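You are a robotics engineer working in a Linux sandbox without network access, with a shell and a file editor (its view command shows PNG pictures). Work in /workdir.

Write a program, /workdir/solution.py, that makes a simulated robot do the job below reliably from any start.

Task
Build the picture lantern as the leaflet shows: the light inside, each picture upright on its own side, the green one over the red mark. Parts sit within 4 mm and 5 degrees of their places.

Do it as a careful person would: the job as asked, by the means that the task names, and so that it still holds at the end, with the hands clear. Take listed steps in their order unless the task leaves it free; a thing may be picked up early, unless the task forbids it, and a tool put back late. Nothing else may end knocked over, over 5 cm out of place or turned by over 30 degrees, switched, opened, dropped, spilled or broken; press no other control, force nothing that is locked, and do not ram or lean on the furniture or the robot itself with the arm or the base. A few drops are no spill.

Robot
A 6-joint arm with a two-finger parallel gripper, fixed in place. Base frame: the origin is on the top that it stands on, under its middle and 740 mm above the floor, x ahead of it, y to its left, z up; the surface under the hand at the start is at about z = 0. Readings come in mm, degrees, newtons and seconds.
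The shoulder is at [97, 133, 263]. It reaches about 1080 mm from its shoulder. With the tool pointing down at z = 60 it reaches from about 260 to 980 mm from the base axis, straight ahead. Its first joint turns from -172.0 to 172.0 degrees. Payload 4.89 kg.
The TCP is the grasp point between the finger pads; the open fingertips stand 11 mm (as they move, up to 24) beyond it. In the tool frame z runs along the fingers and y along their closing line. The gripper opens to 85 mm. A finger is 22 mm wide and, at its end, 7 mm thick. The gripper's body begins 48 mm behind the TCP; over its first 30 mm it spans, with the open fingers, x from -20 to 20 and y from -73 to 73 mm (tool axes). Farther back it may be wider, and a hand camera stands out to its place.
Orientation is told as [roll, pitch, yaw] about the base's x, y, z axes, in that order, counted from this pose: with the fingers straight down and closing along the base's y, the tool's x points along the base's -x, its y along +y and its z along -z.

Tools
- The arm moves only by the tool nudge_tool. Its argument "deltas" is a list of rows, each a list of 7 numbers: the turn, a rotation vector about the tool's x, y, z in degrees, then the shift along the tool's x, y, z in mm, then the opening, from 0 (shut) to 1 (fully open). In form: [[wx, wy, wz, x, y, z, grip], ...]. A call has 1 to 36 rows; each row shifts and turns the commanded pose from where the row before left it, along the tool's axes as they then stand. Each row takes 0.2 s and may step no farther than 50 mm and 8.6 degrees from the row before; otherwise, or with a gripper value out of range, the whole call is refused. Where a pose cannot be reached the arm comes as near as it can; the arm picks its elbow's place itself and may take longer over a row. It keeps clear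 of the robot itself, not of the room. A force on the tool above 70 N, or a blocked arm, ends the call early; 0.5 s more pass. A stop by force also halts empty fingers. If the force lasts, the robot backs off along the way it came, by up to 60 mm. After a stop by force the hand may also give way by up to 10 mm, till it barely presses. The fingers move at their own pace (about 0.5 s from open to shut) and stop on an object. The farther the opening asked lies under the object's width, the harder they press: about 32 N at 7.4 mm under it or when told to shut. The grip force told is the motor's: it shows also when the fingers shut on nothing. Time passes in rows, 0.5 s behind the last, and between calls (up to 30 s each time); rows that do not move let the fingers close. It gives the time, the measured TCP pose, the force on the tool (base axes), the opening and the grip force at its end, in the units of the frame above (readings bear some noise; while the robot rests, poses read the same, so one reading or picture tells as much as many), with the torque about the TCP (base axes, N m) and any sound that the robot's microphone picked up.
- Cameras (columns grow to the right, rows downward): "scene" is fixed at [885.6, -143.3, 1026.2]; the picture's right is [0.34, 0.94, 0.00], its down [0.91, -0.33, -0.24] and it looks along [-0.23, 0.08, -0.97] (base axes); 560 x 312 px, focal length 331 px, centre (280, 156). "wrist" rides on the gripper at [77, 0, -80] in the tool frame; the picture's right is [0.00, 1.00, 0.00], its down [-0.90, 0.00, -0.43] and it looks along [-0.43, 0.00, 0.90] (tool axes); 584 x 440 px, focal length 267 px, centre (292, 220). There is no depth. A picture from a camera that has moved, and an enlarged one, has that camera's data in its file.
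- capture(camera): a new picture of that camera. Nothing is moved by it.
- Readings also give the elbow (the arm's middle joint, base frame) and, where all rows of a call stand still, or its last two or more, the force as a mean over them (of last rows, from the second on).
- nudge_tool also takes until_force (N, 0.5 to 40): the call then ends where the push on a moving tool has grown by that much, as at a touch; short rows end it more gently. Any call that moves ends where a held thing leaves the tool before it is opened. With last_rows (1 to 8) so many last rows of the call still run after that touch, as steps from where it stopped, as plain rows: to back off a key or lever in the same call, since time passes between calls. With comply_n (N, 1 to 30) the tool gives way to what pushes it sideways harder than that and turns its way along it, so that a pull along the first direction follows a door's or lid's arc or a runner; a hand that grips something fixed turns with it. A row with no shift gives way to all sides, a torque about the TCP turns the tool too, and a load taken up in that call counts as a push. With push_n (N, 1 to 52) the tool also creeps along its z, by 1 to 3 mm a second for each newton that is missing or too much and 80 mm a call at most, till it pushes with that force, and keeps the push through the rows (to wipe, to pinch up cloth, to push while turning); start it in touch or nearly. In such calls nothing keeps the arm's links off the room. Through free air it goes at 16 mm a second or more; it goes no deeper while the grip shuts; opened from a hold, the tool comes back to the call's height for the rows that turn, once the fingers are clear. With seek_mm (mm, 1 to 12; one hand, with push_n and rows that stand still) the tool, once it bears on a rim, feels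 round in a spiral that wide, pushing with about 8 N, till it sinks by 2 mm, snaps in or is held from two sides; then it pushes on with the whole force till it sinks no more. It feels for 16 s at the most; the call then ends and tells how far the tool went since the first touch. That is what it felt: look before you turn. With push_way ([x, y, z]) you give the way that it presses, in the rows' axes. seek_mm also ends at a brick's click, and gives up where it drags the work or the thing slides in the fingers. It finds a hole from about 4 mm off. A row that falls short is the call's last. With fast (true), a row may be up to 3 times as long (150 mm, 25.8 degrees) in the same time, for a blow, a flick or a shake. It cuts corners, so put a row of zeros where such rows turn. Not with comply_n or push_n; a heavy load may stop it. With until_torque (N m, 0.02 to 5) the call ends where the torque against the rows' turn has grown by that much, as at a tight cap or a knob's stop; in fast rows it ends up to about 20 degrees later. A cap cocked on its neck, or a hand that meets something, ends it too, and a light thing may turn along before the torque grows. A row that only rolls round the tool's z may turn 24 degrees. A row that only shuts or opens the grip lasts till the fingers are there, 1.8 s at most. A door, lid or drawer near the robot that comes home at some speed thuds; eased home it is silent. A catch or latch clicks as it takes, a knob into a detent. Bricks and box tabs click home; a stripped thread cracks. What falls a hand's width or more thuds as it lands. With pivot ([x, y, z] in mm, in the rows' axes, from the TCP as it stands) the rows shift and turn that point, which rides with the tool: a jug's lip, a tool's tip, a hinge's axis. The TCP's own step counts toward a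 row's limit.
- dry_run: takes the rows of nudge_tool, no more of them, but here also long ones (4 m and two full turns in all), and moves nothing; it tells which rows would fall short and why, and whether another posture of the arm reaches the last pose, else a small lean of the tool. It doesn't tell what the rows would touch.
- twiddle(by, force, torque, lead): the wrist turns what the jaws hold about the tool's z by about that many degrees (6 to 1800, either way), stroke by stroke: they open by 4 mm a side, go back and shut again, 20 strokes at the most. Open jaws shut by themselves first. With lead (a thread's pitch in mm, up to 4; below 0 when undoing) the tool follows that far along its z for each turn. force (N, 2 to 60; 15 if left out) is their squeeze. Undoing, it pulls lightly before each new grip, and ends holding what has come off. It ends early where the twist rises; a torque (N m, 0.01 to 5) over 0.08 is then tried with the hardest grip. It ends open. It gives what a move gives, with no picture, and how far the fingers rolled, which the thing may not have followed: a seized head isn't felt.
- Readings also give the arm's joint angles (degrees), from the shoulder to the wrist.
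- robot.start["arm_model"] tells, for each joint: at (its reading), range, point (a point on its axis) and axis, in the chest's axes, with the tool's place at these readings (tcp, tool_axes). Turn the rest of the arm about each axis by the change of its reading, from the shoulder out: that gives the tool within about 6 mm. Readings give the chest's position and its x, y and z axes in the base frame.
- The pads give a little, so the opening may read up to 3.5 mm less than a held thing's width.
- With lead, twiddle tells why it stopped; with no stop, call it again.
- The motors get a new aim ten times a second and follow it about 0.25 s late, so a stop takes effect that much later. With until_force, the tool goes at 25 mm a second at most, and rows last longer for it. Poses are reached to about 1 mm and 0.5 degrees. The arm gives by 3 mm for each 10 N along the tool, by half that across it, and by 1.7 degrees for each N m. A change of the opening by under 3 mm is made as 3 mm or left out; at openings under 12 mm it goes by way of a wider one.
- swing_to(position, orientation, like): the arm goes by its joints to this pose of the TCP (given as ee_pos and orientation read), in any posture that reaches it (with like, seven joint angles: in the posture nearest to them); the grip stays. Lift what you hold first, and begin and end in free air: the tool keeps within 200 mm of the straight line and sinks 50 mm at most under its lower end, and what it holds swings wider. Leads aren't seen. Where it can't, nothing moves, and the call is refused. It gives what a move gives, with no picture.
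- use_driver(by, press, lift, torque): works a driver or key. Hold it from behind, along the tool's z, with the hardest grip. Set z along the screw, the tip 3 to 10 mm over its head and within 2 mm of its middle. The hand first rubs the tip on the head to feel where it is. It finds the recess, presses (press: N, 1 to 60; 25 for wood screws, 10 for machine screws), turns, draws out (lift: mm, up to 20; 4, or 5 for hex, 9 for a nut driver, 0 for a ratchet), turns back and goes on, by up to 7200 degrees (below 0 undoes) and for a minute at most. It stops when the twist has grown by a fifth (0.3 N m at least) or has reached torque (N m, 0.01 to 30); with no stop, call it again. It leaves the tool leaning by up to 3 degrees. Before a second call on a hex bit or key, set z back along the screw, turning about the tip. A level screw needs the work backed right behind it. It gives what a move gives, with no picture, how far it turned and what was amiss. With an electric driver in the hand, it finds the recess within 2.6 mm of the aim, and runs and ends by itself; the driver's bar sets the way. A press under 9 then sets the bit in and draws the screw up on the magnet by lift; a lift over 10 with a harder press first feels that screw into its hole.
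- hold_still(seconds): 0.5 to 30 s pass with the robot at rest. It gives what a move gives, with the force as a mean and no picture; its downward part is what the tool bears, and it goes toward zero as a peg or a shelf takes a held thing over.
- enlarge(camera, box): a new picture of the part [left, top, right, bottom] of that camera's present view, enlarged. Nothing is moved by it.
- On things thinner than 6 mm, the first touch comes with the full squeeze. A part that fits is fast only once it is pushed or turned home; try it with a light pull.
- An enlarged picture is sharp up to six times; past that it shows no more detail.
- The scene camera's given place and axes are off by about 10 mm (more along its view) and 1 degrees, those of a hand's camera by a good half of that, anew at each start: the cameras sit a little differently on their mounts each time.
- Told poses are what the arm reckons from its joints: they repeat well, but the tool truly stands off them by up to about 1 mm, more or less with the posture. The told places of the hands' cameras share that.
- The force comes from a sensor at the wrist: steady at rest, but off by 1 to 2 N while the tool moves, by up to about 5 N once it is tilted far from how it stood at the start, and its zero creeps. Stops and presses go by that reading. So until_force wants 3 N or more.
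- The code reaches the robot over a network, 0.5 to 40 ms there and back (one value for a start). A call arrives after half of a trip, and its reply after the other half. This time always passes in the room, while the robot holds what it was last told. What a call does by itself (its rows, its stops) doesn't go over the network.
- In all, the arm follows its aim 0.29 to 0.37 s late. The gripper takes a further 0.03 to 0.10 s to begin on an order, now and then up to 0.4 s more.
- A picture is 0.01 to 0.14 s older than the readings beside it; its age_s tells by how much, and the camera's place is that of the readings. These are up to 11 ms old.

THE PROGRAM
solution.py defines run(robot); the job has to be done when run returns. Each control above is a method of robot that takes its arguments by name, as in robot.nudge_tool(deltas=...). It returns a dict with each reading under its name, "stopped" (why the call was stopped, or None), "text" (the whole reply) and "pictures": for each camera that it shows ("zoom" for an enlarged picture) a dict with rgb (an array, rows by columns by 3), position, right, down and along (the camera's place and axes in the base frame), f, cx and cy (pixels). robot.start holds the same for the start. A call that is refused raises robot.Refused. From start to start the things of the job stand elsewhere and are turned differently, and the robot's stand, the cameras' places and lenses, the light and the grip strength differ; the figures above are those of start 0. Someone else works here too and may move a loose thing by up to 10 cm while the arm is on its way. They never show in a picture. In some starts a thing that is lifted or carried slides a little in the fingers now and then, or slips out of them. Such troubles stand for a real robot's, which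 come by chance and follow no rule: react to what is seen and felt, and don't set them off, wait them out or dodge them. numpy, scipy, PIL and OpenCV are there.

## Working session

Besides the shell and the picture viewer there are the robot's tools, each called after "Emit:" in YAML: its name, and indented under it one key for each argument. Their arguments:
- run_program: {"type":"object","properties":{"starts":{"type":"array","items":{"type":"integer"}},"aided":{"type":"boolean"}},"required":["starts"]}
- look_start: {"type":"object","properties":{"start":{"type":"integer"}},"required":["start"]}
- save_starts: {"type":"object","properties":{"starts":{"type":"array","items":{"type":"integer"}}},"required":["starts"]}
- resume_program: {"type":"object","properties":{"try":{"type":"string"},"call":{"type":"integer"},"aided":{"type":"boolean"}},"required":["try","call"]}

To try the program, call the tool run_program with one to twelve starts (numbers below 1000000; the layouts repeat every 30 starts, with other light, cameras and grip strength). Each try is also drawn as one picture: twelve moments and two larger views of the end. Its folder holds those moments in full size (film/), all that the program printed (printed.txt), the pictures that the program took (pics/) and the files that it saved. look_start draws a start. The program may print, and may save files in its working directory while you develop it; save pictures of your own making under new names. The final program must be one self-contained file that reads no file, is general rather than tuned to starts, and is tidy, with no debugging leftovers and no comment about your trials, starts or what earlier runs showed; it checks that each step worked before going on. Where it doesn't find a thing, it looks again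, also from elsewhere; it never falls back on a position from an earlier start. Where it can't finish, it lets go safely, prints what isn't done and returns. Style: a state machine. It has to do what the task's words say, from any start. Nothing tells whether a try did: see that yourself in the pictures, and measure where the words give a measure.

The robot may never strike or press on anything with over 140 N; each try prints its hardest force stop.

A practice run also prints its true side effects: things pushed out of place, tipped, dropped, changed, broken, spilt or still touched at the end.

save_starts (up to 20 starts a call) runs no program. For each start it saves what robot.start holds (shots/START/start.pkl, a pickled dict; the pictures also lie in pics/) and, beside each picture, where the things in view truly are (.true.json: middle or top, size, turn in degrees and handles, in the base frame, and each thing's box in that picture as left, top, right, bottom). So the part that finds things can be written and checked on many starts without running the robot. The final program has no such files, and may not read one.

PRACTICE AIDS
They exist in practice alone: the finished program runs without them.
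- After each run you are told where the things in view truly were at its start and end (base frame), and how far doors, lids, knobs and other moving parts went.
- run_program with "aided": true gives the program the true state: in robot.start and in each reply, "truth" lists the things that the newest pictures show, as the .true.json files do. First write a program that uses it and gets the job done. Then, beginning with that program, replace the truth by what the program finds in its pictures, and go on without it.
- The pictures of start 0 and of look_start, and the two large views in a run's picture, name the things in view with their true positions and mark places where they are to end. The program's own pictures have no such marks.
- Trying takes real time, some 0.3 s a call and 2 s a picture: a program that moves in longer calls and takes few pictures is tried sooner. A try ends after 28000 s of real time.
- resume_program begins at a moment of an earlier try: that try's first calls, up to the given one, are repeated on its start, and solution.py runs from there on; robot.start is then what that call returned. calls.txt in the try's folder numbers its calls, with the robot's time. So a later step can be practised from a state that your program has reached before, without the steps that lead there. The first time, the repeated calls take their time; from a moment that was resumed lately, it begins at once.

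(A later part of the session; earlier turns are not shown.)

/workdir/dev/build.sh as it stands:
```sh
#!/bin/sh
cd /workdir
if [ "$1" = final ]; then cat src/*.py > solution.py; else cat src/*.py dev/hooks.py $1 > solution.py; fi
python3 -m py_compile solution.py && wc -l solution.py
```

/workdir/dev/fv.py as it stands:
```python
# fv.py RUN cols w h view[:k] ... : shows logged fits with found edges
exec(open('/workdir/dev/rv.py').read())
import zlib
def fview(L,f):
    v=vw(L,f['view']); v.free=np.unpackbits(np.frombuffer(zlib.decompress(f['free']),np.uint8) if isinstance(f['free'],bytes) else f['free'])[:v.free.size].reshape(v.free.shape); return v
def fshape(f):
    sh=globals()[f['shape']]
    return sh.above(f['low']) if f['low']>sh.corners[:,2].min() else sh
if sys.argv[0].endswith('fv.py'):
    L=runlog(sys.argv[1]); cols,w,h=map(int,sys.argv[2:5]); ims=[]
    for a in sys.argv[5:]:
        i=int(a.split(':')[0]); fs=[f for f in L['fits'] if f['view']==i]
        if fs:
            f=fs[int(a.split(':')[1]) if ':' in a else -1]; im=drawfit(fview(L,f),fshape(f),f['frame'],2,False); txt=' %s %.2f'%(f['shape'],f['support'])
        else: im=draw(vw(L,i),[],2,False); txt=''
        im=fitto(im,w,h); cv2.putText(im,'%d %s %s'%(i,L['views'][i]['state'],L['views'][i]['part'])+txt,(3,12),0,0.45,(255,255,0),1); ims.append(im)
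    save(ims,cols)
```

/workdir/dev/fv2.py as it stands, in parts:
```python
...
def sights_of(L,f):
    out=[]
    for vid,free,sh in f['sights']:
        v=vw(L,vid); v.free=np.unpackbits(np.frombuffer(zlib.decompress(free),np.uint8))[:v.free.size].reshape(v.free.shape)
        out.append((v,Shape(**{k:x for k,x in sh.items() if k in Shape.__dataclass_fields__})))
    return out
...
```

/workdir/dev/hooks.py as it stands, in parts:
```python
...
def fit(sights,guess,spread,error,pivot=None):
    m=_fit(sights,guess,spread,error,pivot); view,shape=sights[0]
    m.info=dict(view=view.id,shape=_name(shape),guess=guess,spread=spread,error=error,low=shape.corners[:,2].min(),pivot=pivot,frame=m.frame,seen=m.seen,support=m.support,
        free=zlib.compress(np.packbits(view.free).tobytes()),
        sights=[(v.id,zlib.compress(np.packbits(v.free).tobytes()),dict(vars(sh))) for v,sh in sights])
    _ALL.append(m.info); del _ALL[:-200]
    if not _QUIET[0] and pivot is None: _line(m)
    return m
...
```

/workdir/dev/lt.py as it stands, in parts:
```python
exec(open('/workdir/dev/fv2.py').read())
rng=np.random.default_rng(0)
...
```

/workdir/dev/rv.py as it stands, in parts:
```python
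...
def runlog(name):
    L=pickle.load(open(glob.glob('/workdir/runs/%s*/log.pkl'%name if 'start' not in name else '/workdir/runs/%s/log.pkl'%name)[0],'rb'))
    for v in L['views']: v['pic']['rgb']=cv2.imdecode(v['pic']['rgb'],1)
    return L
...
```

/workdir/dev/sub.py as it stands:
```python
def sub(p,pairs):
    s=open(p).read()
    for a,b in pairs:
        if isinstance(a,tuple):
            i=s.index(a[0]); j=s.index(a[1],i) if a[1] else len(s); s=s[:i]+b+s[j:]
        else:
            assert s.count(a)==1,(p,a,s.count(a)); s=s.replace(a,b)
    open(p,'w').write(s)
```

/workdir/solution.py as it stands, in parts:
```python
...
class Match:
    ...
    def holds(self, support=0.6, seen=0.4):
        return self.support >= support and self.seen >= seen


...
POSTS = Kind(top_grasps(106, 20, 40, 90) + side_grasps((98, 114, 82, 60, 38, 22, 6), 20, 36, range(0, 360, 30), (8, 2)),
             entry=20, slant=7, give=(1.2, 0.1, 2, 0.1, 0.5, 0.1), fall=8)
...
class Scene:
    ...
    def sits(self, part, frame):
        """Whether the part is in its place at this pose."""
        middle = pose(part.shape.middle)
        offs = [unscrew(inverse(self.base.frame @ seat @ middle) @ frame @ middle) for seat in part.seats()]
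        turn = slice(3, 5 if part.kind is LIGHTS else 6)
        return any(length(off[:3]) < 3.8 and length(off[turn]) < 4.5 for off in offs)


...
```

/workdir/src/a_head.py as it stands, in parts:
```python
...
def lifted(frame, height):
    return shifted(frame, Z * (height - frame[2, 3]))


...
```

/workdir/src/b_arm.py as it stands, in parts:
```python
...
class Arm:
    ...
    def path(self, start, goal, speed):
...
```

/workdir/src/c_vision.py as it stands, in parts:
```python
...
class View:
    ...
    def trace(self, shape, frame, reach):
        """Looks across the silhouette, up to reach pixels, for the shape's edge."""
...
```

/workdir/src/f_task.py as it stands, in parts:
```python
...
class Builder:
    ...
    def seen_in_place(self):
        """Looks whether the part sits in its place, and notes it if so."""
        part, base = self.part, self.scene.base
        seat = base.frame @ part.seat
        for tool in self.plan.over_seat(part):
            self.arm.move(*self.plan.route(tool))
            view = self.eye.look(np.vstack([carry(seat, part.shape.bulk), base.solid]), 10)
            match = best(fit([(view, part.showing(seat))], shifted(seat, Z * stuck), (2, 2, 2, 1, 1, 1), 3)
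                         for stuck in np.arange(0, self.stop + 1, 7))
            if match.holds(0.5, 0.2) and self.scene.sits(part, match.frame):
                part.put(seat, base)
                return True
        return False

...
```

```bash
cd /workdir && awk '/^CARRY green/{f=1} f' runs/033_start147/trace.txt | grep -v "merits\|^  #" | cut -c1-200 | head -70
```

```text
CARRY green picture call 300
  !! Trouble('a move ended early (forced drop)')
RECOVER green picture call 302
CHOOSE green picture call 302
SEARCH green picture call 302
    fit v62 BASE seen 0.62 sup 0.89 mer 0.76 d [ 0.2  0.4  0.   0.   0.  -0.1] at [589.5  16.7   0. ] yaw 66.5 tilt 0.0
    fit v62 TRAY seen 1.00 sup 0.83 mer 0.78 d [ 1.   0.4  0.   0.   0.  -0. ] at [788.4 198.6   0. ] yaw 43.3 tilt 0.0
    fit v63 PANEL seen 0.86 sup 0.62 mer 0.95 d [ 3.6 -3.3  1.7 -3.9 -0.7  1.7] at [823.9 282.4   3.3] yaw 43.3 tilt 86.1
    fit v63 PANEL seen 0.86 sup 0.64 mer 1.02 d [-0.8  0.1 -1.6 -1.2  1.4  0.3] at [823.5 282.1   2.3] yaw 43.5 tilt 85.1
    fit v63 PANEL seen 0.86 sup 0.64 mer 1.02 d [-0.8  0.1 -1.6 -1.2  1.4  0.3] at [823.5 282.1   2.3] yaw 43.5 tilt 85.1
    fit v63 PANEL seen 0.86 sup 0.64 mer 1.02 d [-0.8  0.1 -1.6 -1.2  1.4  0.3] at [823.5 282.1   2.3] yaw 43.5 tilt 85.1
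    fit v66 PANEL seen 1.00 sup 0.29 mer 0.86 d [-0.4 -2.   0.6  2.7 -0.  -8.5] at [899.9 281.3   8.6] yaw -46.6 tilt 89.9
    fit v66 PANEL seen 1.00 sup 0.29 mer 0.86 d [-0.4 -2.   0.6  2.7 -0.  -8.5] at [899.9 281.3   8.6] yaw -46.6 tilt 89.9
    fit v66 PANEL seen 1.00 sup 0.27 mer 0.89 d [ 3.4 -0.7 -0.   2.4  2.4 -0.7] at [900.8 282.1   8.5] yaw -46.7 tilt 89.8
    fit v66 PANEL seen 1.00 sup 0.27 mer 0.90 d [ 0.6 -0.1  1.1  1.5  0.2  3.6] at [901.4 282.9   8.8] yaw -46.5 tilt 90.1
  !! Trouble('it was not found')
RECOVER green picture call 323
CHOOSE green picture call 323
SEARCH green picture call 323
    fit v69 BASE seen 0.62 sup 0.89 mer 0.76 d [ 0.   0.4  0.   0.   0.  -0.1] at [589.3  16.6   0. ] yaw 66.5 tilt 0.0
    fit v69 TRAY seen 1.00 sup 0.81 mer 0.76 d [ 0.8  0.5  0.   0.   0.  -0.1] at [788.1 198.5   0. ] yaw 43.2 tilt 0.0
    fit v70 PANEL seen 1.00 sup 0.48 mer 0.43 d [ 0.  -0.6  0.1  0.1 -0.   0.6] at [631.7  -1.7  26.1] yaw 67.2 tilt 0.1
    fit v71 PANEL seen 1.00 sup 0.44 mer 0.37 d [ 0.9 -0.6 -0.  -0.   0.2 -1.5] at [631.9  -0.9  26. ] yaw 65.2 tilt 0.2
    fit v72 PANEL seen 0.71 sup 0.25 mer 0.68 d [-3.4  0.4 -3.7  0.7  4.3 -1.3] at [654.9  69.5 155.8] yaw 133.7 tilt 166.0
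    fit v72 PANEL seen 0.70 sup 0.25 mer 0.73 d [ 2.3 -0.4 -1.8 -1.5 -0.2 -1. ] at [654.1  68.1 157.8] yaw 133.9 tilt 165.8
    fit v72 PANEL seen 0.70 sup 0.25 mer 0.73 d [ 2.3 -0.4 -1.8 -1.5 -0.2 -1. ] at [654.1  68.1 157.8] yaw 133.9 tilt 165.8
    fit v72 PANEL seen 0.70 sup 0.25 mer 0.73 d [ 2.3 -0.4 -1.8 -1.5 -0.2 -1. ] at [654.1  68.1 157.8] yaw 133.9 tilt 165.8
    fit v75 PANEL seen 0.99 sup 0.08 mer 0.57 d [-0.3  0.9  0.3  2.5 -1.4 -2.3] at [649.8  80.7  38.6] yaw 115.0 tilt 102.1
    fit v75 PANEL seen 0.99 sup 0.08 mer 0.57 d [-0.3  0.9  0.3  2.5 -1.4 -2.3] at [649.8  80.7  38.6] yaw 115.0 tilt 102.1
    fit v75 PANEL seen 0.99 sup 0.07 mer 0.57 d [ 0.5  0.5 -2.1  0.1  2.1 -1.3] at [649.5  79.4  34.4] yaw 115.4 tilt 99.3
    fit v75 PANEL seen 0.99 sup 0.07 mer 0.57 d [ 0.5  0.5 -2.1  0.1  2.1 -1.3] at [649.5  79.4  34.4] yaw 115.4 tilt 99.3
  !! Trouble('it was not found')
RECOVER green picture call 348
CHOOSE green picture call 348
SEARCH green picture call 348
    fit v78 BASE seen 0.58 sup 0.89 mer 0.75 d [ 0.1  0.4  0.   0.   0.  -0.1] at [589.4  16.7   0. ] yaw 66.5 tilt 0.0
    fit v78 TRAY seen 1.00 sup 0.81 mer 0.77 d [ 0.8  0.6  0.   0.   0.  -0.1] at [788.1 198.6   0. ] yaw 43.3 tilt 0.0
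    fit v79 PANEL seen 1.00 sup 1.00 mer 1.89 d [ 0.9 -1.7 -1.1  0.4 -0.6  0.5] at [818.3 384.3  14.5] yaw 16.3 tilt 86.3
    fit v79 PANEL seen 1.00 sup 1.00 mer 1.89 d [-0.3  0.3 -1.5 -0.2  1.3 -0.8] at [818.3 384.3  14.4] yaw 16.3 tilt 86.3
    fit v79 PANEL seen 1.00 sup 1.00 mer 1.89 d [-0.3  0.3 -1.5 -0.2  1.3 -0.8] at [818.3 384.3  14.4] yaw 16.3 tilt 86.3
    fit v79 PANEL seen 1.00 sup 1.00 mer 1.89 d [-0.3  0.3 -1.5 -0.2  1.3 -0.8] at [818.3 384.3  14.4] yaw 16.3 tilt 86.3
    fit v82 PANEL seen 1.00 sup 1.00 mer 1.85 d [-0.6 -0.6 -1.   0.1 -0.8  0.6] at [818.9 384.4  12.9] yaw 16.3 tilt 87.0
    fit v82 PANEL seen 1.00 sup 1.00 mer 1.85 d [-0.6 -0.6 -1.   0.1 -0.8  0.6] at [818.9 384.4  12.9] yaw 16.3 tilt 87.0
    fit v82 PANEL seen 1.00 sup 1.00 mer 1.85 d [-0.6 -0.6 -1.   0.1 -0.8  0.6] at [818.9 384.4  12.9] yaw 16.3 tilt 87.0
    fit v82 PANEL seen 1.00 sup 1.00 mer 1.85 d [-0.6 -0.6 -1.   0.1 -0.8  0.6] at [818.9 384.4  12.9] yaw 16.3 tilt 87.0
  found [832.1 341.4  15.3] axis [0.29, -0.95, 0.05] spots 44 truth [[832.0, 340.0, 14.0]]
APPROACH green picture call 369
  dry: would fall short: row 3, 4 (row 3: joint 3 at its end (1 is at the shoulder); short by 22.0 mm and 0.0 degrees; another posture of the arm reaches the last pose)
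  dry: would fall short: row 3 (row 3: joint 3 at its end (1 is at the shoulder); short by 20.0 mm and 0.0 degrees; another posture of the arm reaches the last pose)
  dry: would fall short: row 3 (row 3: joint 3 at its end (1 is at the shoulder); short by 19.0 mm and 0.0 degrees; another posture of the arm reaches the last pose)
  dry: would fall short: row 3 (row 3: joint 3 at its end (1 is at the shoulder); short by 17.0 mm and 0.0 degrees; another posture of the arm reaches the last pose)
  dry: would fall short: row 3 (row 3: joint 3 at its end (1 is at the shoulder); short by 16.0 mm and 0.0 degrees; another posture of the arm reaches the last pose)
  dry: would fall short: row 3 (row 3: joint 3 at its end (1 is at the shoulder); short by 20.0 mm and 0.0 degrees; another posture of the arm reaches the last pose)
  dry: would fall short: row 3, 4 (row 3: joint 3 at its end (1 is at the shoulder); short by 22.0 mm and 0.0 degrees; another posture of the arm reaches the last pose)
  dry: would fall short: row 3 (row 3: joint 3 at its end (1 is at the shoulder); short by 19.0 mm and 0.0 degrees; another posture of the arm reaches the last pose)
  dry: would fall short: row 3 (row 3: joint 3 at its end (1 is at the shoulder); short by 17.0 mm and 0.0 degrees; another posture of the arm reaches the last pose)
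  dry: would fall short: row 3 (row 3: joint 3 at its end (1 is at the shoulder); short by 16.0 mm and 0.0 degrees; another posture of the arm reaches the last pose)
  !! Trouble('there is no way to take it')
RECOVER green picture call 379
CHOOSE green picture call 379
SEARCH green picture call 379
    fit v85 BASE seen 0.62 sup 0.87 mer 0.74 d [ 0.   0.7  0.   0.   0.  -0.1] at [589.2  16.7   0. ] yaw 66.5 tilt 0.0
    fit v85 TRAY seen 1.00 sup 0.79 mer 0.75 d [ 0.6  0.7  0.   0.   0.  -0.1] at [787.9 198.5   0. ] yaw 43.3 tilt 0.0
    fit v86 PANEL seen 0.27 sup 1.00 mer 1.32 d [ 0.7  0.7 -0.9 -0.3  0.1  0.3] at [819.3 385.4  13.1] yaw 16.4 tilt 86.7
    fit v86 PANEL seen 0.27 sup 1.00 mer 1.33 d [ 0.1  0.1 -1.7 -0.3  1.1 -0.8] at [819.6 385.7  12.7] yaw 16.3 tilt 86.6
    fit v86 PANEL seen 0.27 sup 1.00 mer 1.33 d [ 0.1  0.1 -1.7 -0.3  1.1 -0.8] at [819.6 385.7  12.7] yaw 16.3 tilt 86.6
    fit v86 PANEL seen 0.27 sup 1.00 mer 1.33 d [ 1.3  2.  -1.7  0.5  1.1 -1.2] at [820.1 386.   12.1] yaw 16.4 tilt 86.6
    fit v89 PANEL seen 1.00 sup 1.00 mer 1.90 d [-0.1  0.1 -0.1  0.1 -0.1  0.1] at [818.8 384.4  13. ] yaw 16.2 tilt 87.0
    fit v89 PANEL seen 1.00 sup 1.00 mer 1.90 d [-0.1  0.1 -0.1  0.1 -0.1  0.1] at [818.8 384.4  13. ] yaw 16.2 tilt 87.0
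    fit v89 PANEL seen 1.00 sup 1.00 mer 1.90 d [-0.1  0.1 -0.1  0.1 -0.1  0.1] at [818.8 384.4  13. ] yaw 16.2 tilt 87.0
```

```bash
cd /workdir && python3 - <<'EOF'
import glob,re,collections
S=collections.defaultdict(list)
for f in sorted(glob.glob('runs/02[6-9]*/trace.txt')+glob.glob('runs/03*/trace.txt')):
    st=None; L=open(f).read().split('\n')
    for i,l in enumerate(L):
        if l and l[0].isupper(): st=l.split()[0]
        m=re.match(r'\s+fit v(\d+) (\w+) seen ([\d.]+) sup ([\d.]+) mer (-?[\d.]+)',l)
        if m and st=='CHECK': S[m[2]].append((float(m[4]),float(m[5]),float(m[3]),f[5:17],m[1]))
        if m and st=='SEARCH' and i+1<len(L) and 'merits' in L[i+1] and len(L[i+1].split())<12: S['search '+m[2]].append((-float(m[4]),float(m[5]),float(m[3]),f[5:17],m[1]))
for k,v in S.items():
    v.sort(); print(k,len(v),'median',v[len(v)//2][0]); [print('   ',x) for x in v[:8]]
EOF
```

```text
LIGHT 51 median 0.94
    (0.9, 0.78, 1.0, '032_start142', '16')
    (0.91, 0.82, 1.0, '033_start130', '22')
    (0.92, 0.78, 1.0, '028_start122', '16')
    (0.92, 0.8, 1.0, '032_start144', '16')
    (0.92, 0.8, 1.0, '033_start85/', '22')
    (0.92, 0.81, 1.0, '032_start140', '16')
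    (0.93, 0.78, 1.0, '030_start72/', '15')
    (0.93, 0.81, 1.0, '031_start132', '15')
POST 204 median 0.8
    (0.62, 0.57, 1.0, '031_start134', '20')
    (0.64, 0.59, 1.0, '032_start146', '19')
    (0.66, 0.59, 1.0, '030_start72/', '19')
    (0.67, 0.54, 1.0, '031_start131', '19')
    (0.67, 0.57, 1.0, '028_start127', '26')
    (0.68, 0.6, 1.0, '030_start124', '27')
    (0.69, 0.58, 1.0, '033_start85/', '35')
    (0.69, 0.59, 1.0, '031_start135', '18')
PANEL 197 median 0.87
    (0.76, 0.67, 1.0, '030_start127', '42')
    (0.76, 0.71, 1.0, '033_start85/', '55')
    (0.76, 0.73, 1.0, '028_start128', '48')
    (0.77, 0.66, 1.0, '031_start136', '39')
    (0.78, 0.61, 1.0, '032_start142', '40')
    (0.78, 0.69, 1.0, '029_start127', '39')
    (0.78, 0.74, 1.0, '030_start129', '56')
    (0.78, 0.76, 1.0, '030_start75/', '43')
ROOF 48 median 1.0
    (1.0, 0.95, 0.83, '030_start72/', '64')
    (1.0, 0.95, 0.86, '028_start127', '51')
    (1.0, 0.95, 0.86, '031_start134', '53')
    (1.0, 0.95, 0.86, '032_start160', '55')
    (1.0, 0.95, 0.88, '033_start130', '86')
    (1.0, 0.96, 0.84, '032_start145', '52')
    (1.0, 0.96, 0.85, '033_start85/', '94')
    (1.0, 0.96, 0.86, '029_start127', '66')
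search POST 4 median -0.13
    (-0.21, 0.19, 1.0, '033_start37/', '31')
    (-0.16, 0.14, 1.0, '031_start133', '31')
    (-0.13, 0.1, 1.0, '033_start37/', '32')
    (-0.1, 0.1, 1.0, '031_start133', '32')
search PANEL 5 median -0.47
    (-0.61, 0.53, 0.9, '033_start122', '78')
    (-0.48, 0.43, 1.0, '033_start147', '70')
    (-0.47, 0.43, 1.0, '033_start147', '100')
    (-0.46, 0.42, 1.0, '033_start147', '101')
    (-0.44, 0.37, 1.0, '033_start147', '71')
```

```bash
cd /workdir && grep -n "v78 " -B4 -A14 runs/033_start122/trace.txt | grep -v merits | cut -c1-190; python3 dev/fv2.py 2 640 480 033_start122:78 033_start147:70
```

```text
531-  #357 20 rows  [508.8  59.8 513. ] [  0.   -4.1 -37.7] F [-0.4  0.3  0.5] op 85.2 t 636  
532-    fit v77 BASE seen 0.47 sup 0.83 mer 0.69 d [-0.8 -0.3  0.   0.   0.  -0.3] at [560.2 -37.    0. ] yaw 64.6 tilt 0.0
533-    fit v77 TRAY seen 0.94 sup 0.89 mer 0.83 d [-0.8 -2.6  0.   0.   0.   0.2] at [749.9 160.7   0. ] yaw 48.2 tilt 0.0
534-  #359 12 rows  [579.9   3.9 175.5] [  0.    0.  -25.2] F [-0.9  0.1  1. ] op 85.2 t 639  
535:    fit v78 PANEL seen 0.90 sup 0.61 mer 0.53 d [-0.   1.2  0.1  0.1  0.   0.5] at [578.9   3.5  40.1] yaw 155.4 tilt 0.1
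537-  #362 16 rows  [579.4 -15.9 264.7] [   0.1    0.2 -129.4] F [-0.5 -0.1 -0.2] op 85.2 t 643  
538-  #365 17 rows  [534.8 -27.9 264.8] [  0.2   0.2 -19.6] F [-0.7  0.2  0.6] op 85.2 t 647  
539-  #368 17 rows  [561.1 -65.1 264.5] [ 0.2 -0.3 90.3] F [-0.5  0.3  0.4] op 85.2 t 651  
540-    fit v79 PANEL seen 0.74 sup 0.27 mer 0.62 d [ 1.1 -3.5  1.9 -6.5 -2.4 -0.7] at [568.2  24.8   6.7] yaw 134.3 tilt 90.0
542-    fit v79 PANEL seen 0.74 sup 0.26 mer 0.64 d [-1.1 -2.5  0.3 -3.7  1.5 -0.9] at [568.1  24.7   6.4] yaw 134.2 tilt 89.6
544-    fit v79 PANEL seen 0.74 sup 0.26 mer 0.64 d [-1.1 -2.5  0.3 -3.7  1.5 -0.9] at [568.1  24.7   6.4] yaw 134.2 tilt 89.6
546-    fit v79 PANEL seen 0.74 sup 0.26 mer 0.64 d [-1.1 -2.5  0.3 -3.7  1.5 -0.9] at [568.1  24.7   6.4] yaw 134.2 tilt 89.6
548-  #371 6 rows  [602.8  47.9 205.2] [  0.2  -0.2 101.7] F [-0.9  0.2  0.2] op 85.2 t 658  
549-  #374 17 rows  [593.7  56.8 204.6] [ 0.   0.  -8.3] F [-0.3 -0.4  0.5] op 85.2 t 663  
```

View /workdir/dev/m.png

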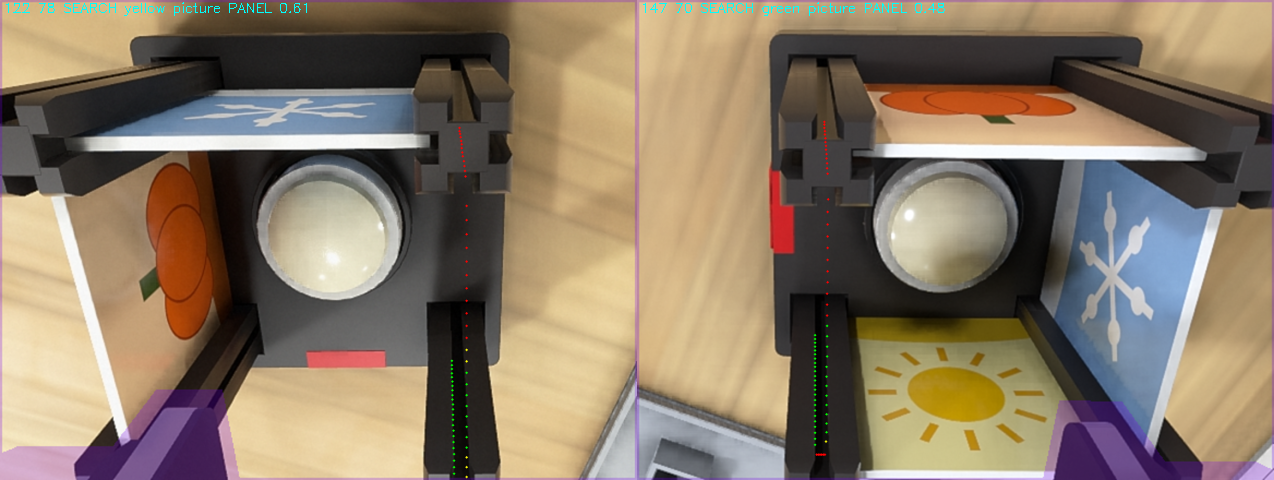

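```bash
cd /workdir && cat > dev/sc.py <<'EOF'
exec(open('/workdir/dev/fv2.py').read())
res=[]
for r in sorted(os.path.basename(p) for p in glob.glob('/workdir/runs/03[0-3]*')):
    L=runlog(r)
    for f in L['fits']:
        e=L['views'][f['view']]
        if f['shape']=='PANEL' and len(f['sights'])==1 and tuple(f['spread'])==(2,2,2,1,1,1):
            (v,sh),=sights_of(L,f); seat=lifted(f['guess'],26)
            out=[]
            for tones in (sh.edge_tones,sh.edge_tones[:2],sh.edge_tones[:1]):
                m=fit([(v,replace(sh,edge_tones=tones))],seat,(2,2,2,1,1,1),3); out.append(m.support)
            res.append((e['state'],out,r,f['view']))
for st in ('CHECK','SEARCH'):
    a=np.array([o for s,o,*_ in res if s==st]); print(st,len(a),'min',a.min(0),'5%',np.percentile(a,5,axis=0),'max',a.max(0))
EOF
python3 dev/sc.py
```

```text
CHECK 136 min [0.76 0.76 0.76] 5% [0.79 0.79 0.79] max [0.91 0.92 0.91]
SEARCH 5 min [0.44 0.38 0.38] 5% [0.44 0.39 0.39] max [0.48 0.43 0.46]
```

```bash
cd /workdir && python3 - <<'EOF'
exec(open('dev/sub.py').read())
sub('src/f_task.py',[("if match.holds(0.5, 0.2) and self.scene.sits(part, match.frame):","if match.holds(0.5 if part.kind is POSTS else 0.68, 0.2) and self.scene.sits(part, match.frame):")])
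EOF
dev/build.sh final; awk 'length>120' solution.py | wc -l; python3 -m pyflakes solution.py 2>&1 | head; grep -n -i "truth\|open(\|pickle\|debug\|trial\|start [0-9]" solution.py; md5sum solution.py
```

```text
1799 solution.py
0
python3.13: No module named pyflakes
2147d2c20fedfbdbbcbba290c38af085  solution.py
```

Emit:
run_program:
  starts: [200,201,202,203,204,205,206,207,208,209]

```text
start 200: the program ran to its end; ended at 498 s after 283 calls; force stops 0; side effects: none; picture: runs/034_start200/film.png
truly, at the start (base frame, mm): lantern base middle [549.0, -57.0, 17.0], turned 50.0 degrees; puck light middle [692.0, -130.0, 13.0], turned 85.0 degrees; lantern roof middle [296.0, -269.0, 34.0], turned 41.0 degrees; grooved post middle [643.0, 120.0, 64.0], turned 45.0 degrees; picture panel middle [774.0, 218.0, 49.0], turned 45.0 degrees; grooved post middle [684.0, 161.0, 64.0], turned 45.0 degrees; picture panel middle [839.0, 153.0, 49.0], turned 45.0 degrees; grooved post middle [707.0, 57.0, 64.0], turned 45.0 degrees; picture panel middle [741.0, 250.0, 49.0], turned 45.0 degrees; grooved post middle [748.0, 98.0, 64.0], turned 45.0 degrees; picture panel middle [805.0, 187.0, 49.0], turned 45.0 degrees; leaflet middle [356.0, 153.0, 133.0], turned 43.0 degrees; lantern panel tray middle [742.0, 156.0, 11.0], turned 45.0 degrees
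truly, at the end (base frame, mm): lantern base middle [549.0, -57.0, 17.0], turned 50.0 degrees; lantern roof middle [549.0, -56.0, 148.0], turned 50.0 degrees; picture panel middle [514.0, -28.0, 71.0], turned -130.0 degrees; grooved post middle [485.0, -62.0, 66.0], turned -130.0 degrees; grooved post middle [543.0, 7.0, 66.0], turned 140.0 degrees; leaflet middle [345.0, 164.0, 133.0], turned 42.0 degrees
The lantern is built.

start 201: the program ran to its end; ended at 479 s after 281 calls; force stops 0; side effects: none; picture: runs/034_start201/film.png
truly, at the start (base frame, mm): lantern base middle [606.0, 6.0, 17.0], turned 60.0 degrees; puck light middle [501.0, -107.0, 13.0], turned 105.0 degrees; lantern roof middle [308.0, -265.0, 34.0], turned 48.0 degrees; grooved post middle [700.0, 180.0, 64.0], turned 42.0 degrees; picture panel middle [834.0, 271.0, 49.0], turned 42.0 degrees; grooved post middle [742.0, 219.0, 64.0], turned 42.0 degrees; picture panel middle [896.0, 203.0, 49.0], turned 42.0 degrees; grooved post middle [760.0, 113.0, 64.0], turned 42.0 degrees; picture panel middle [803.0, 305.0, 49.0], turned 42.0 degrees; grooved post middle [803.0, 153.0, 64.0], turned 42.0 degrees; picture panel middle [864.0, 239.0, 49.0], turned 42.0 degrees; label printer lid middle [172.0, 577.0, 279.0], turned to -0.0 degrees (shut 0.0, open 92.0); label printer middle [145.0, 601.0, 195.0], turned -135.0 degrees; leaflet middle [372.0, 163.0, 133.0], turned 38.0 degrees
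truly, at the end (base frame, mm): lantern base middle [606.0, 6.0, 17.0], turned 60.0 degrees; lantern roof middle [607.0, 7.0, 148.0], turned 60.0 degrees; picture panel middle [567.0, 29.0, 71.0], turned -120.0 degrees; grooved post middle [545.0, -10.0, 66.0], turned -120.0 degrees; grooved post middle [589.0, 68.0, 66.0], turned 60.0 degrees; leaflet middle [366.0, 170.0, 133.0], turned 37.0 degrees; label printer lid middle [172.0, 577.0, 279.0], turned to -0.0 degrees (shut 0.0, open 92.0); label printer middle [145.0, 601.0, 195.0], turned -135.0 degrees
truly, parts that move: label printer lid turns from 0 (shut) to 92 (open) degrees: -0 at the start, -0 to -0 on the way, -0 at the end
The lantern is built.

start 202: the simulator could not run this start; take another

start 203: the program ran to its end; ended at 572 s after 341 calls; force stops 0; side effects: none; picture: runs/034_start203/film.png
truly, at the start (base frame, mm): lantern base middle [570.0, 168.0, 17.0], turned 63.0 degrees; puck light middle [407.0, 146.0, 13.0], turned -154.0 degrees; lantern roof middle [385.0, -48.0, 34.0], turned 58.0 degrees; grooved post middle [649.0, 340.0, 64.0], turned 42.0 degrees; picture panel middle [783.0, 431.0, 49.0], turned 42.0 degrees; grooved post middle [692.0, 379.0, 64.0], turned 42.0 degrees; picture panel middle [845.0, 363.0, 49.0], turned 42.0 degrees; grooved post middle [709.0, 274.0, 64.0], turned 42.0 degrees; picture panel middle [752.0, 465.0, 49.0], turned 42.0 degrees; grooved post middle [752.0, 313.0, 64.0], turned 42.0 degrees; picture panel middle [813.0, 399.0, 49.0], turned 42.0 degrees; lantern panel tray middle [749.0, 371.0, 11.0], turned 42.0 degrees; leaflet middle [319.0, 336.0, 133.0], turned 34.0 degrees
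truly, at the end (base frame, mm): lantern base middle [570.0, 168.0, 17.0], turned 63.0 degrees; lantern roof middle [570.0, 169.0, 148.0], turned 63.0 degrees; grooved post middle [590.0, 108.0, 66.0], turned -27.0 degrees; picture panel middle [531.0, 189.0, 71.0], turned -117.0 degrees; grooved post middle [631.0, 188.0, 66.0], turned -27.0 degrees; grooved post middle [510.0, 149.0, 66.0], turned -117.0 degrees; grooved post middle [551.0, 229.0, 66.0], turned 63.0 degrees; picture panel middle [611.0, 148.0, 71.0], turned 63.0 degrees; leaflet middle [316.0, 338.0, 133.0], turned 34.0 degrees; label printer lid middle [137.0, 754.0, 279.0], turned to -0.0 degrees (shut 0.0, open 92.0); label printer middle [109.0, 778.0, 195.0], turned -135.0 degrees
truly, parts that move: label printer lid turns from 0 (shut) to 92 (open) degrees: -0 at the start, -0 to -0 on the way, -0 at the end
CARRY (green picture): a move ended early (stopped in row 14: the held thing left the tool; the commanded pose is now the measured one)
GRASP (roof): a move ended early (stopped in row 5: the held thing left the tool; the commanded pose is now the measured one)
The lantern is built.

start 204: the program ran to its end; ended at 506 s after 296 calls; force stops 0; side effects: none; picture: runs/034_start204/film.png
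truly, at the start (base frame, mm): lantern base middle [518.0, 2.0, 17.0], turned 51.0 degrees; puck light middle [635.0, -111.0, 13.0], turned -150.0 degrees; lantern roof middle [279.0, -247.0, 34.0], turned 24.0 degrees; grooved post middle [608.0, 156.0, 64.0], turned 45.0 degrees; picture panel middle [738.0, 253.0, 49.0], turned 45.0 degrees; grooved post middle [649.0, 197.0, 64.0], turned 45.0 degrees; picture panel middle [803.0, 188.0, 49.0], turned 45.0 degrees; grooved post middle [672.0, 92.0, 64.0], turned 45.0 degrees; picture panel middle [706.0, 286.0, 49.0], turned 45.0 degrees; grooved post middle [713.0, 133.0, 64.0], turned 45.0 degrees; picture panel middle [769.0, 222.0, 49.0], turned 45.0 degrees; label printer lid middle [101.0, 577.0, 279.0], turned to -0.0 degrees (shut 0.0, open 92.0); label printer middle [74.0, 601.0, 195.0], turned -135.0 degrees; ink pad middle [332.0, 743.0, 128.0], turned -135.0 degrees; leaflet middle [327.0, 216.0, 133.0], turned 40.0 degrees; rubber stamp middle [438.0, 834.0, 159.0], turned -135.0 degrees
truly, at the end (base frame, mm): lantern base middle [518.0, 2.0, 17.0], turned 51.0 degrees; lantern roof middle [518.0, 2.0, 148.0], turned 51.0 degrees; grooved post middle [525.0, -61.0, 66.0], turned -38.0 degrees; picture panel middle [483.0, 30.0, 71.0], turned -129.0 degrees; grooved post middle [581.0, 9.0, 66.0], turned -39.0 degrees; grooved post middle [455.0, -5.0, 66.0], turned -129.0 degrees; picture panel middle [546.0, 37.0, 71.0], turned 141.0 degrees; grooved post middle [511.0, 66.0, 66.0], turned 141.0 degrees; picture panel middle [553.0, -26.0, 71.0], turned 51.0 degrees; label printer lid middle [101.0, 577.0, 279.0], turned to -0.0 degrees (shut 0.0, open 92.0); leaflet middle [325.0,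 219.0, 133.0], turned 39.0 degrees; label printer middle [74.0, 601.0, 195.0], turned -135.0 degrees
truly, parts that move: label printer lid turns from 0 (shut) to 92 (open) degrees: -0 at the start, -0 to -0 on the way, -0 at the end
The lantern is built.

start 205: the program ran to its end; ended at 465 s after 281 calls; force stops 0; side effects: none; picture: runs/034_start205/film.png
truly, at the start (base frame, mm): lantern base middle [558.0, 60.0, 17.0], turned 18.0 degrees; puck light middle [515.0, -95.0, 13.0], turned -159.0 degrees; lantern roof middle [309.0, -224.0, 34.0], turned 44.0 degrees; grooved post middle [643.0, 191.0, 64.0], turned 45.0 degrees; picture panel middle [774.0, 288.0, 49.0], turned 45.0 degrees; grooved post middle [684.0, 232.0, 64.0], turned 45.0 degrees; picture panel middle [839.0, 223.0, 49.0], turned 45.0 degrees; grooved post middle [707.0, 127.0, 64.0], turned 45.0 degrees; picture panel middle [741.0, 321.0, 49.0], turned 45.0 degrees; grooved post middle [748.0, 168.0, 64.0], turned 45.0 degrees; picture panel middle [805.0, 257.0, 49.0], turned 45.0 degrees; leaflet middle [371.0, 225.0, 133.0], turned 48.0 degrees; lantern panel tray middle [742.0, 226.0, 11.0], turned 45.0 degrees
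truly, at the end (base frame, mm): lantern base middle [558.0, 60.0, 17.0], turned 18.0 degrees; lantern roof middle [559.0, 61.0, 148.0], turned 108.0 degrees; grooved post middle [529.0, 4.0, 66.0], turned -72.0 degrees; picture panel middle [545.0, 104.0, 71.0], turned -162.0 degrees; grooved post middle [615.0, 31.0, 66.0], turned 18.0 degrees; picture panel middle [516.0, 47.0, 71.0], turned -72.0 degrees; grooved post middle [502.0, 89.0, 66.0], turned 108.0 degrees; picture panel middle [601.0, 74.0, 71.0], turned 108.0 degrees; grooved post middle [587.0, 117.0, 66.0], turned 18.0 degrees; leaflet middle [369.0, 228.0, 133.0], turned 47.0 degrees; label printer lid middle [137.0, 613.0, 279.0], turned to -0.0 degrees (shut 0.0, open 92.0); label printer middle [110.0, 636.0, 195.0], turned -135.0 degrees
truly, parts that move: label printer lid turns from 0 (shut) to 92 (open) degrees: -0 at the start, -0 to -0 on the way, -0 at the end
The lantern is built.

start 206: the program ran to its end; ended at 694 s after 412 calls; force stops 0; side effects: none; picture: runs/034_start206/film.png
truly, at the start (base frame, mm): lantern base middle [561.0, 151.0, 17.0], turned 35.0 degrees; puck light middle [496.0, 0.0, 13.0], turned -66.0 degrees; lantern roof middle [338.0, -134.0, 34.0], turned 38.0 degrees; grooved post middle [684.0, 312.0, 64.0], turned 41.0 degrees; picture panel middle [821.0, 399.0, 49.0], turned 41.0 degrees; grooved post middle [728.0, 349.0, 64.0], turned 41.0 degrees; picture panel middle [881.0, 329.0, 49.0], turned 41.0 degrees; grooved post middle [743.0, 243.0, 64.0], turned 41.0 degrees; picture panel middle [791.0, 434.0, 49.0], turned 41.0 degrees; grooved post middle [787.0, 281.0, 64.0], turned 41.0 degrees; picture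 panel middle [850.0, 365.0, 49.0], turned 41.0 degrees; lantern roof tray middle [373.0, -106.0, 5.0], turned 38.0 degrees; leaflet middle [376.0, 323.0, 133.0], turned 42.0 degrees
truly, at the end (base frame, mm): lantern base middle [561.0, 151.0, 17.0], turned 35.0 degrees; lantern roof middle [561.0, 151.0, 148.0], turned 125.0 degrees; picture panel middle [535.0, 187.0, 71.0], turned -145.0 degrees; grooved post middle [499.0, 162.0, 66.0], turned 125.0 degrees; grooved post middle [573.0, 213.0, 66.0], turned 35.0 degrees; leaflet middle [372.0, 326.0, 133.0], turned 42.0 degrees
CARRY (yellow picture): a move ended early (stopped in row 8: the held thing left the tool; the commanded pose is now the measured one)
CARRY (yellow picture): a move ended early (stopped in row 9: the held thing left the tool; the commanded pose is now the measured one)
CARRY (yellow picture): a move ended early (stopped in row 6: the held thing left the tool; the commanded pose is now the measured one)
SEAT (roof): it stopped 8 mm over its seat
The lantern is built.

start 207: the program ran to its end; ended at 531 s after 306 calls; force stops 0; side effects: none; picture: runs/034_start207/film.png
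truly, at the start (base frame, mm): lantern base middle [589.0, 15.0, 17.0], turned 66.0 degrees; puck light middle [666.0, -171.0, 13.0], turned -74.0 degrees; lantern roof middle [397.0, -156.0, 34.0], turned 133.0 degrees; grooved post middle [687.0, 163.0, 64.0], turned 43.0 degrees; picture panel middle [820.0, 257.0, 49.0], turned 43.0 degrees; grooved post middle [729.0, 203.0, 64.0], turned 43.0 degrees; picture panel middle [883.0, 190.0, 49.0], turned 43.0 degrees; grooved post middle [749.0, 98.0, 64.0], turned 43.0 degrees; picture panel middle [788.0, 290.0, 49.0], turned 43.0 degrees; grooved post middle [791.0, 138.0, 64.0], turned 43.0 degrees; picture panel middle [850.0, 225.0, 49.0], turned 43.0 degrees; leaflet middle [386.0, 182.0, 133.0], turned 42.0 degrees; lantern panel tray middle [787.0, 196.0, 11.0], turned 43.0 degrees
truly, at the end (base frame, mm): lantern base middle [589.0, 15.0, 17.0], turned 66.0 degrees; lantern roof middle [589.0, 15.0, 148.0], turned 157.0 degrees; grooved post middle [612.0, -44.0, 66.0], turned -23.0 degrees; picture panel middle [549.0, 33.0, 71.0], turned -114.0 degrees; grooved post middle [648.0, 38.0, 66.0], turned -24.0 degrees; grooved post middle [530.0, -9.0, 66.0], turned -114.0 degrees; grooved post middle [566.0, 74.0, 66.0], turned 66.0 degrees; picture panel middle [631.0, -3.0, 71.0], turned 66.0 degrees; leaflet middle [382.0, 188.0, 133.0], turned 42.0 degrees
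SEAT (light): it stopped 5 mm over its seat
The lantern is built.

start 208: the program ran to its end; ended at 471 s after 280 calls; force stops 0; side effects: none; picture: runs/034_start208/film.png
truly, at the start (base frame, mm): lantern base middle [613.0, -46.0, 17.0], turned 33.0 degrees; puck light middle [445.0, -28.0, 13.0], turned 146.0 degrees; lantern roof middle [340.0, -249.0, 34.0], turned 44.0 degrees; grooved post middle [698.0, 178.0, 64.0], turned 44.0 degrees; picture panel middle [831.0, 273.0, 49.0], turned 44.0 degrees; grooved post middle [740.0, 218.0, 64.0], turned 44.0 degrees; picture panel middle [894.0, 206.0, 49.0], turned 44.0 degrees; grooved post middle [760.0, 113.0, 64.0], turned 44.0 degrees; picture panel middle [799.0, 306.0, 49.0], turned 44.0 degrees; grooved post middle [802.0, 153.0, 64.0], turned 44.0 degrees; picture panel middle [861.0, 241.0, 49.0], turned 44.0 degrees; leaflet middle [398.0, 167.0, 133.0], turned 44.0 degrees; lantern roof tray middle [372.0, -217.0, 5.0], turned 44.0 degrees
truly, at the end (base frame, mm): lantern base middle [613.0, -46.0, 17.0], turned 33.0 degrees; lantern roof middle [613.0, -47.0, 148.0], turned 33.0 degrees; grooved post middle [599.0, -108.0, 66.0], turned -57.0 degrees; picture panel middle [589.0, -8.0, 71.0], turned -147.0 degrees; grooved post middle [675.0, -60.0, 66.0], turned -57.0 degrees; picture panel middle [575.0, -70.0, 71.0], turned -57.0 degrees; grooved post middle [551.0, -33.0, 66.0], turned -147.0 degrees; grooved post middle [626.0, 16.0, 66.0], turned 33.0 degrees; picture panel middle [637.0, -84.0, 71.0], turned 33.0 degrees; leaflet middle [401.0, 167.0, 133.0], turned 44.0 degrees; label printer lid middle [172.0, 577.0, 279.0], turned to -0.0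 degrees (shut 0.0, open 92.0); label printer middle [145.0, 601.0, 195.0], turned -135.0 degrees
truly, parts that move: label printer lid turns from 0 (shut) to 92 (open) degrees: -0 at the start, -0 to -0 on the way, -0 at the end
The lantern is built.

start 209: the program ran to its end; ended at 489 s after 285 calls; force stops 0; side effects: none; picture: runs/034_start209/film.png
truly, at the start (base frame, mm): lantern base middle [499.0, 89.0, 17.0], turned 55.0 degrees; puck light middle [424.0, -53.0, 13.0], turned -151.0 degrees; lantern roof middle [286.0, -250.0, 34.0], turned -115.0 degrees; grooved post middle [627.0, 236.0, 64.0], turned 52.0 degrees; picture panel middle [744.0, 348.0, 49.0], turned 52.0 degrees; grooved post middle [662.0, 281.0, 64.0], turned 52.0 degrees; picture panel middle [817.0, 292.0, 49.0], turned 52.0 degrees; grooved post middle [698.0, 180.0, 64.0], turned 52.0 degrees; picture panel middle [708.0, 377.0, 49.0], turned 52.0 degrees; grooved post middle [733.0, 226.0, 64.0], turned 52.0 degrees; picture panel middle [779.0, 321.0, 49.0], turned 52.0 degrees; leaflet middle [292.0, 256.0, 133.0], turned 50.0 degrees; label printer middle [74.0, 672.0, 195.0], turned -135.0 degrees
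truly, at the end (base frame, mm): lantern base middle [499.0, 89.0, 17.0], turned 55.0 degrees; lantern roof middle [499.0, 88.0, 148.0], turned -35.0 degrees; picture panel middle [463.0, 115.0, 71.0], turned -126.0 degrees; grooved post middle [436.0, 78.0, 66.0], turned -126.0 degrees; grooved post middle [489.0, 151.0, 66.0], turned 55.0 degrees; leaflet middle [286.0, 260.0, 133.0], turned 49.0 degrees; label printer middle [74.0, 672.0, 195.0], turned -135.0 degrees
The lantern is built.
```

```bash
cd /workdir && ls runs/034_start200 runs/034_start200/film; ls runs/034_start200/pics | grep png | tail -12; tail -30 runs/034_start200/calls.txt | cut -c1-140
```

```text
runs/034_start200:
calls.txt
film
film.png
pics
printed.txt
solution.py

runs/034_start200/film:
00_0s.png
01_20s.png
02_49s.png
03_69s.png
04_97s.png
05_131s.png
06_167s.png
07_213s.png
08_271s.png
09_323s.png
10_402s.png
11_498s.png
251_zoom.png
262_zoom.png
266_zoom.png
276_zoom.png
277_zoom.png
288_zoom.png
291_zoom.png
293_zoom.png
303_zoom.png
304_zoom.png
315_zoom.png
317_wrist.png
254 444.4 s nudge_tool
255 444.5 s enlarge
256 445.6 s nudge_tool
257 446.7 s hold_still
258 449.4 s nudge_tool
259 450.9 s nudge_tool
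260 452.7 s nudge_tool
261 454.4 s nudge_tool
262 454.5 s dry_run
263 459.4 s nudge_tool
264 459.4 s enlarge
265 459.5 s enlarge
266 462.9 s nudge_tool
267 464.6 s nudge_tool
268 465.9 s nudge_tool
269 467.9 s nudge_tool
270 469.3 s nudge_tool
271 470.4 s nudge_tool
272 472.2 s nudge_tool
273 473.3 s nudge_tool
274 474.4 s nudge_tool
275 474.4 s enlarge
276 481.6 s nudge_tool
277 481.6 s capture
278 486.1 s nudge_tool
279 488.8 s nudge_tool
280 490.3 s nudge_tool
281 494.2 s nudge_tool
282 495.6 s nudge_tool
283 498.1 s nudge_tool
```

View /workdir/runs/034_start206/film.png

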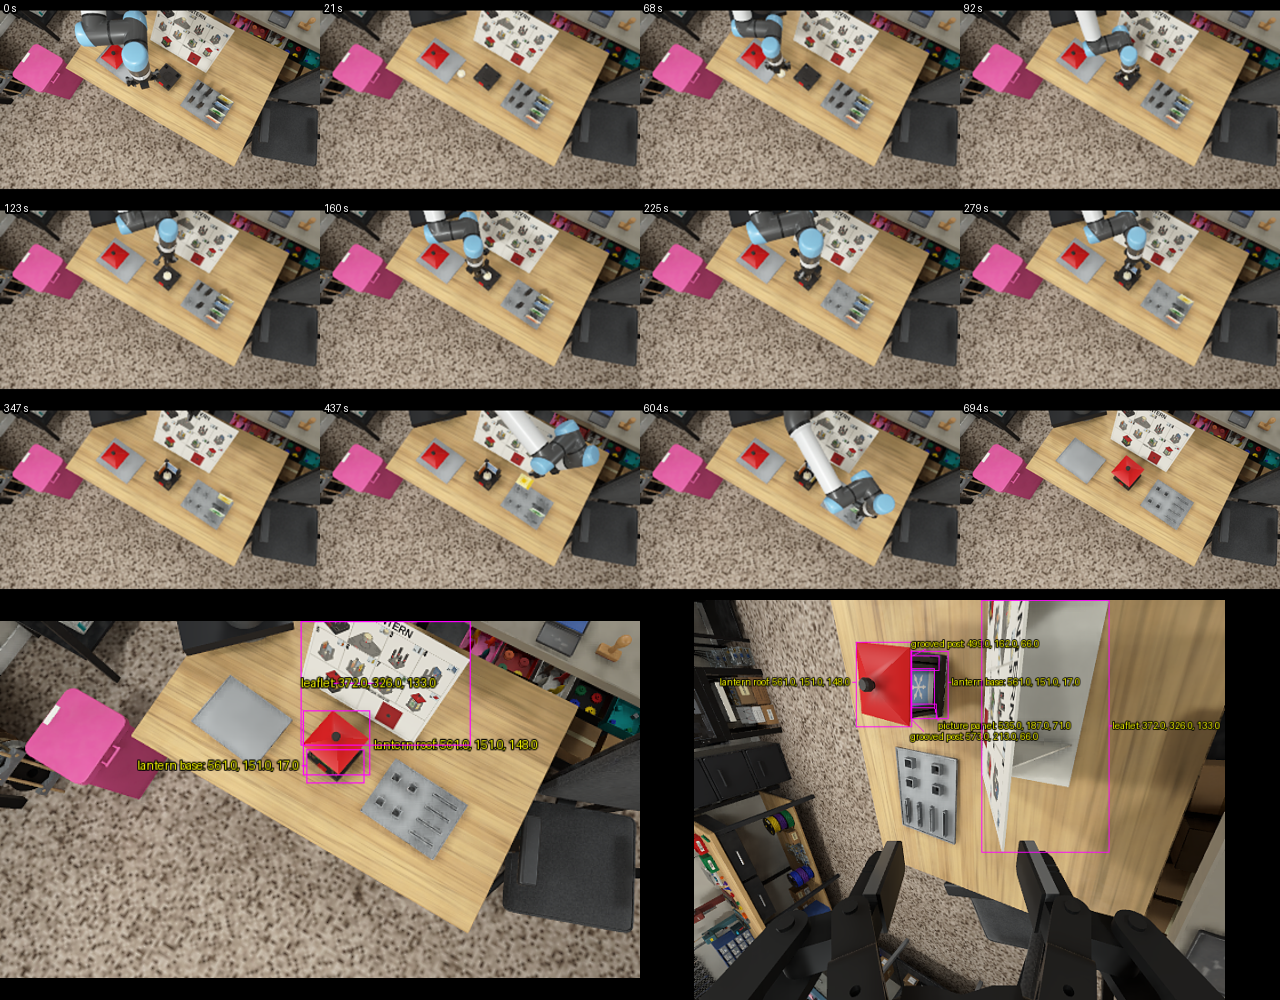

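```bash
cd /workdir && cat runs/034_start200/pics/277_zoom.json; cat > dev/inside.py <<'EOF'
import sys,glob,json,os,cv2,numpy as np
ims=[]
for r in sorted(sum((glob.glob('/workdir/runs/%s*'%p) for p in sys.argv[1:]),[])):
    fs=sorted(glob.glob(r+'/pics/*_zoom.png'),key=lambda f:int(os.path.basename(f).split('_')[0]))
    pick=None
    for f in fs:
        im=cv2.imread(f); h=cv2.cvtColor(im,cv2.COLOR_BGR2HSV).astype(int); H,S,V=h[...,0],h[...,1],h[...,2]
        blue=((H>95)&(H<120)&(S>50)&(V>90)).mean(); red=(((H<4)|(H>172))&(S>130)&(V>90)).mean(); dark=(V<95).mean()
        if blue>0.02 and red<0.03 and dark>0.15: pick=f
    if not pick: continue
    im=cv2.resize(cv2.imread(pick),(400,300),interpolation=cv2.INTER_AREA); cv2.putText(im,r[-8:]+' '+os.path.basename(pick)[:3],(3,14),0,0.5,(255,0,255),2); ims.append(im)
while len(ims)%4: ims.append(0*ims[0])
cv2.imwrite('/workdir/dev/m.png',np.vstack([np.hstack(ims[i:i+4]) for i in range(0,len(ims),4)]))
EOF
python3 dev/inside.py 034
```

```text
{"position": [551.9, -120.7, 328.0], "right": [-0.7659, 0.643, 0.0018], "down": [0.5796, 0.6893, 0.4348], "along": [0.2782, 0.3341, -0.9005], "f": 466.7, "cx": 292.0, "cy": 121.2, "age_s": 0.044}
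```

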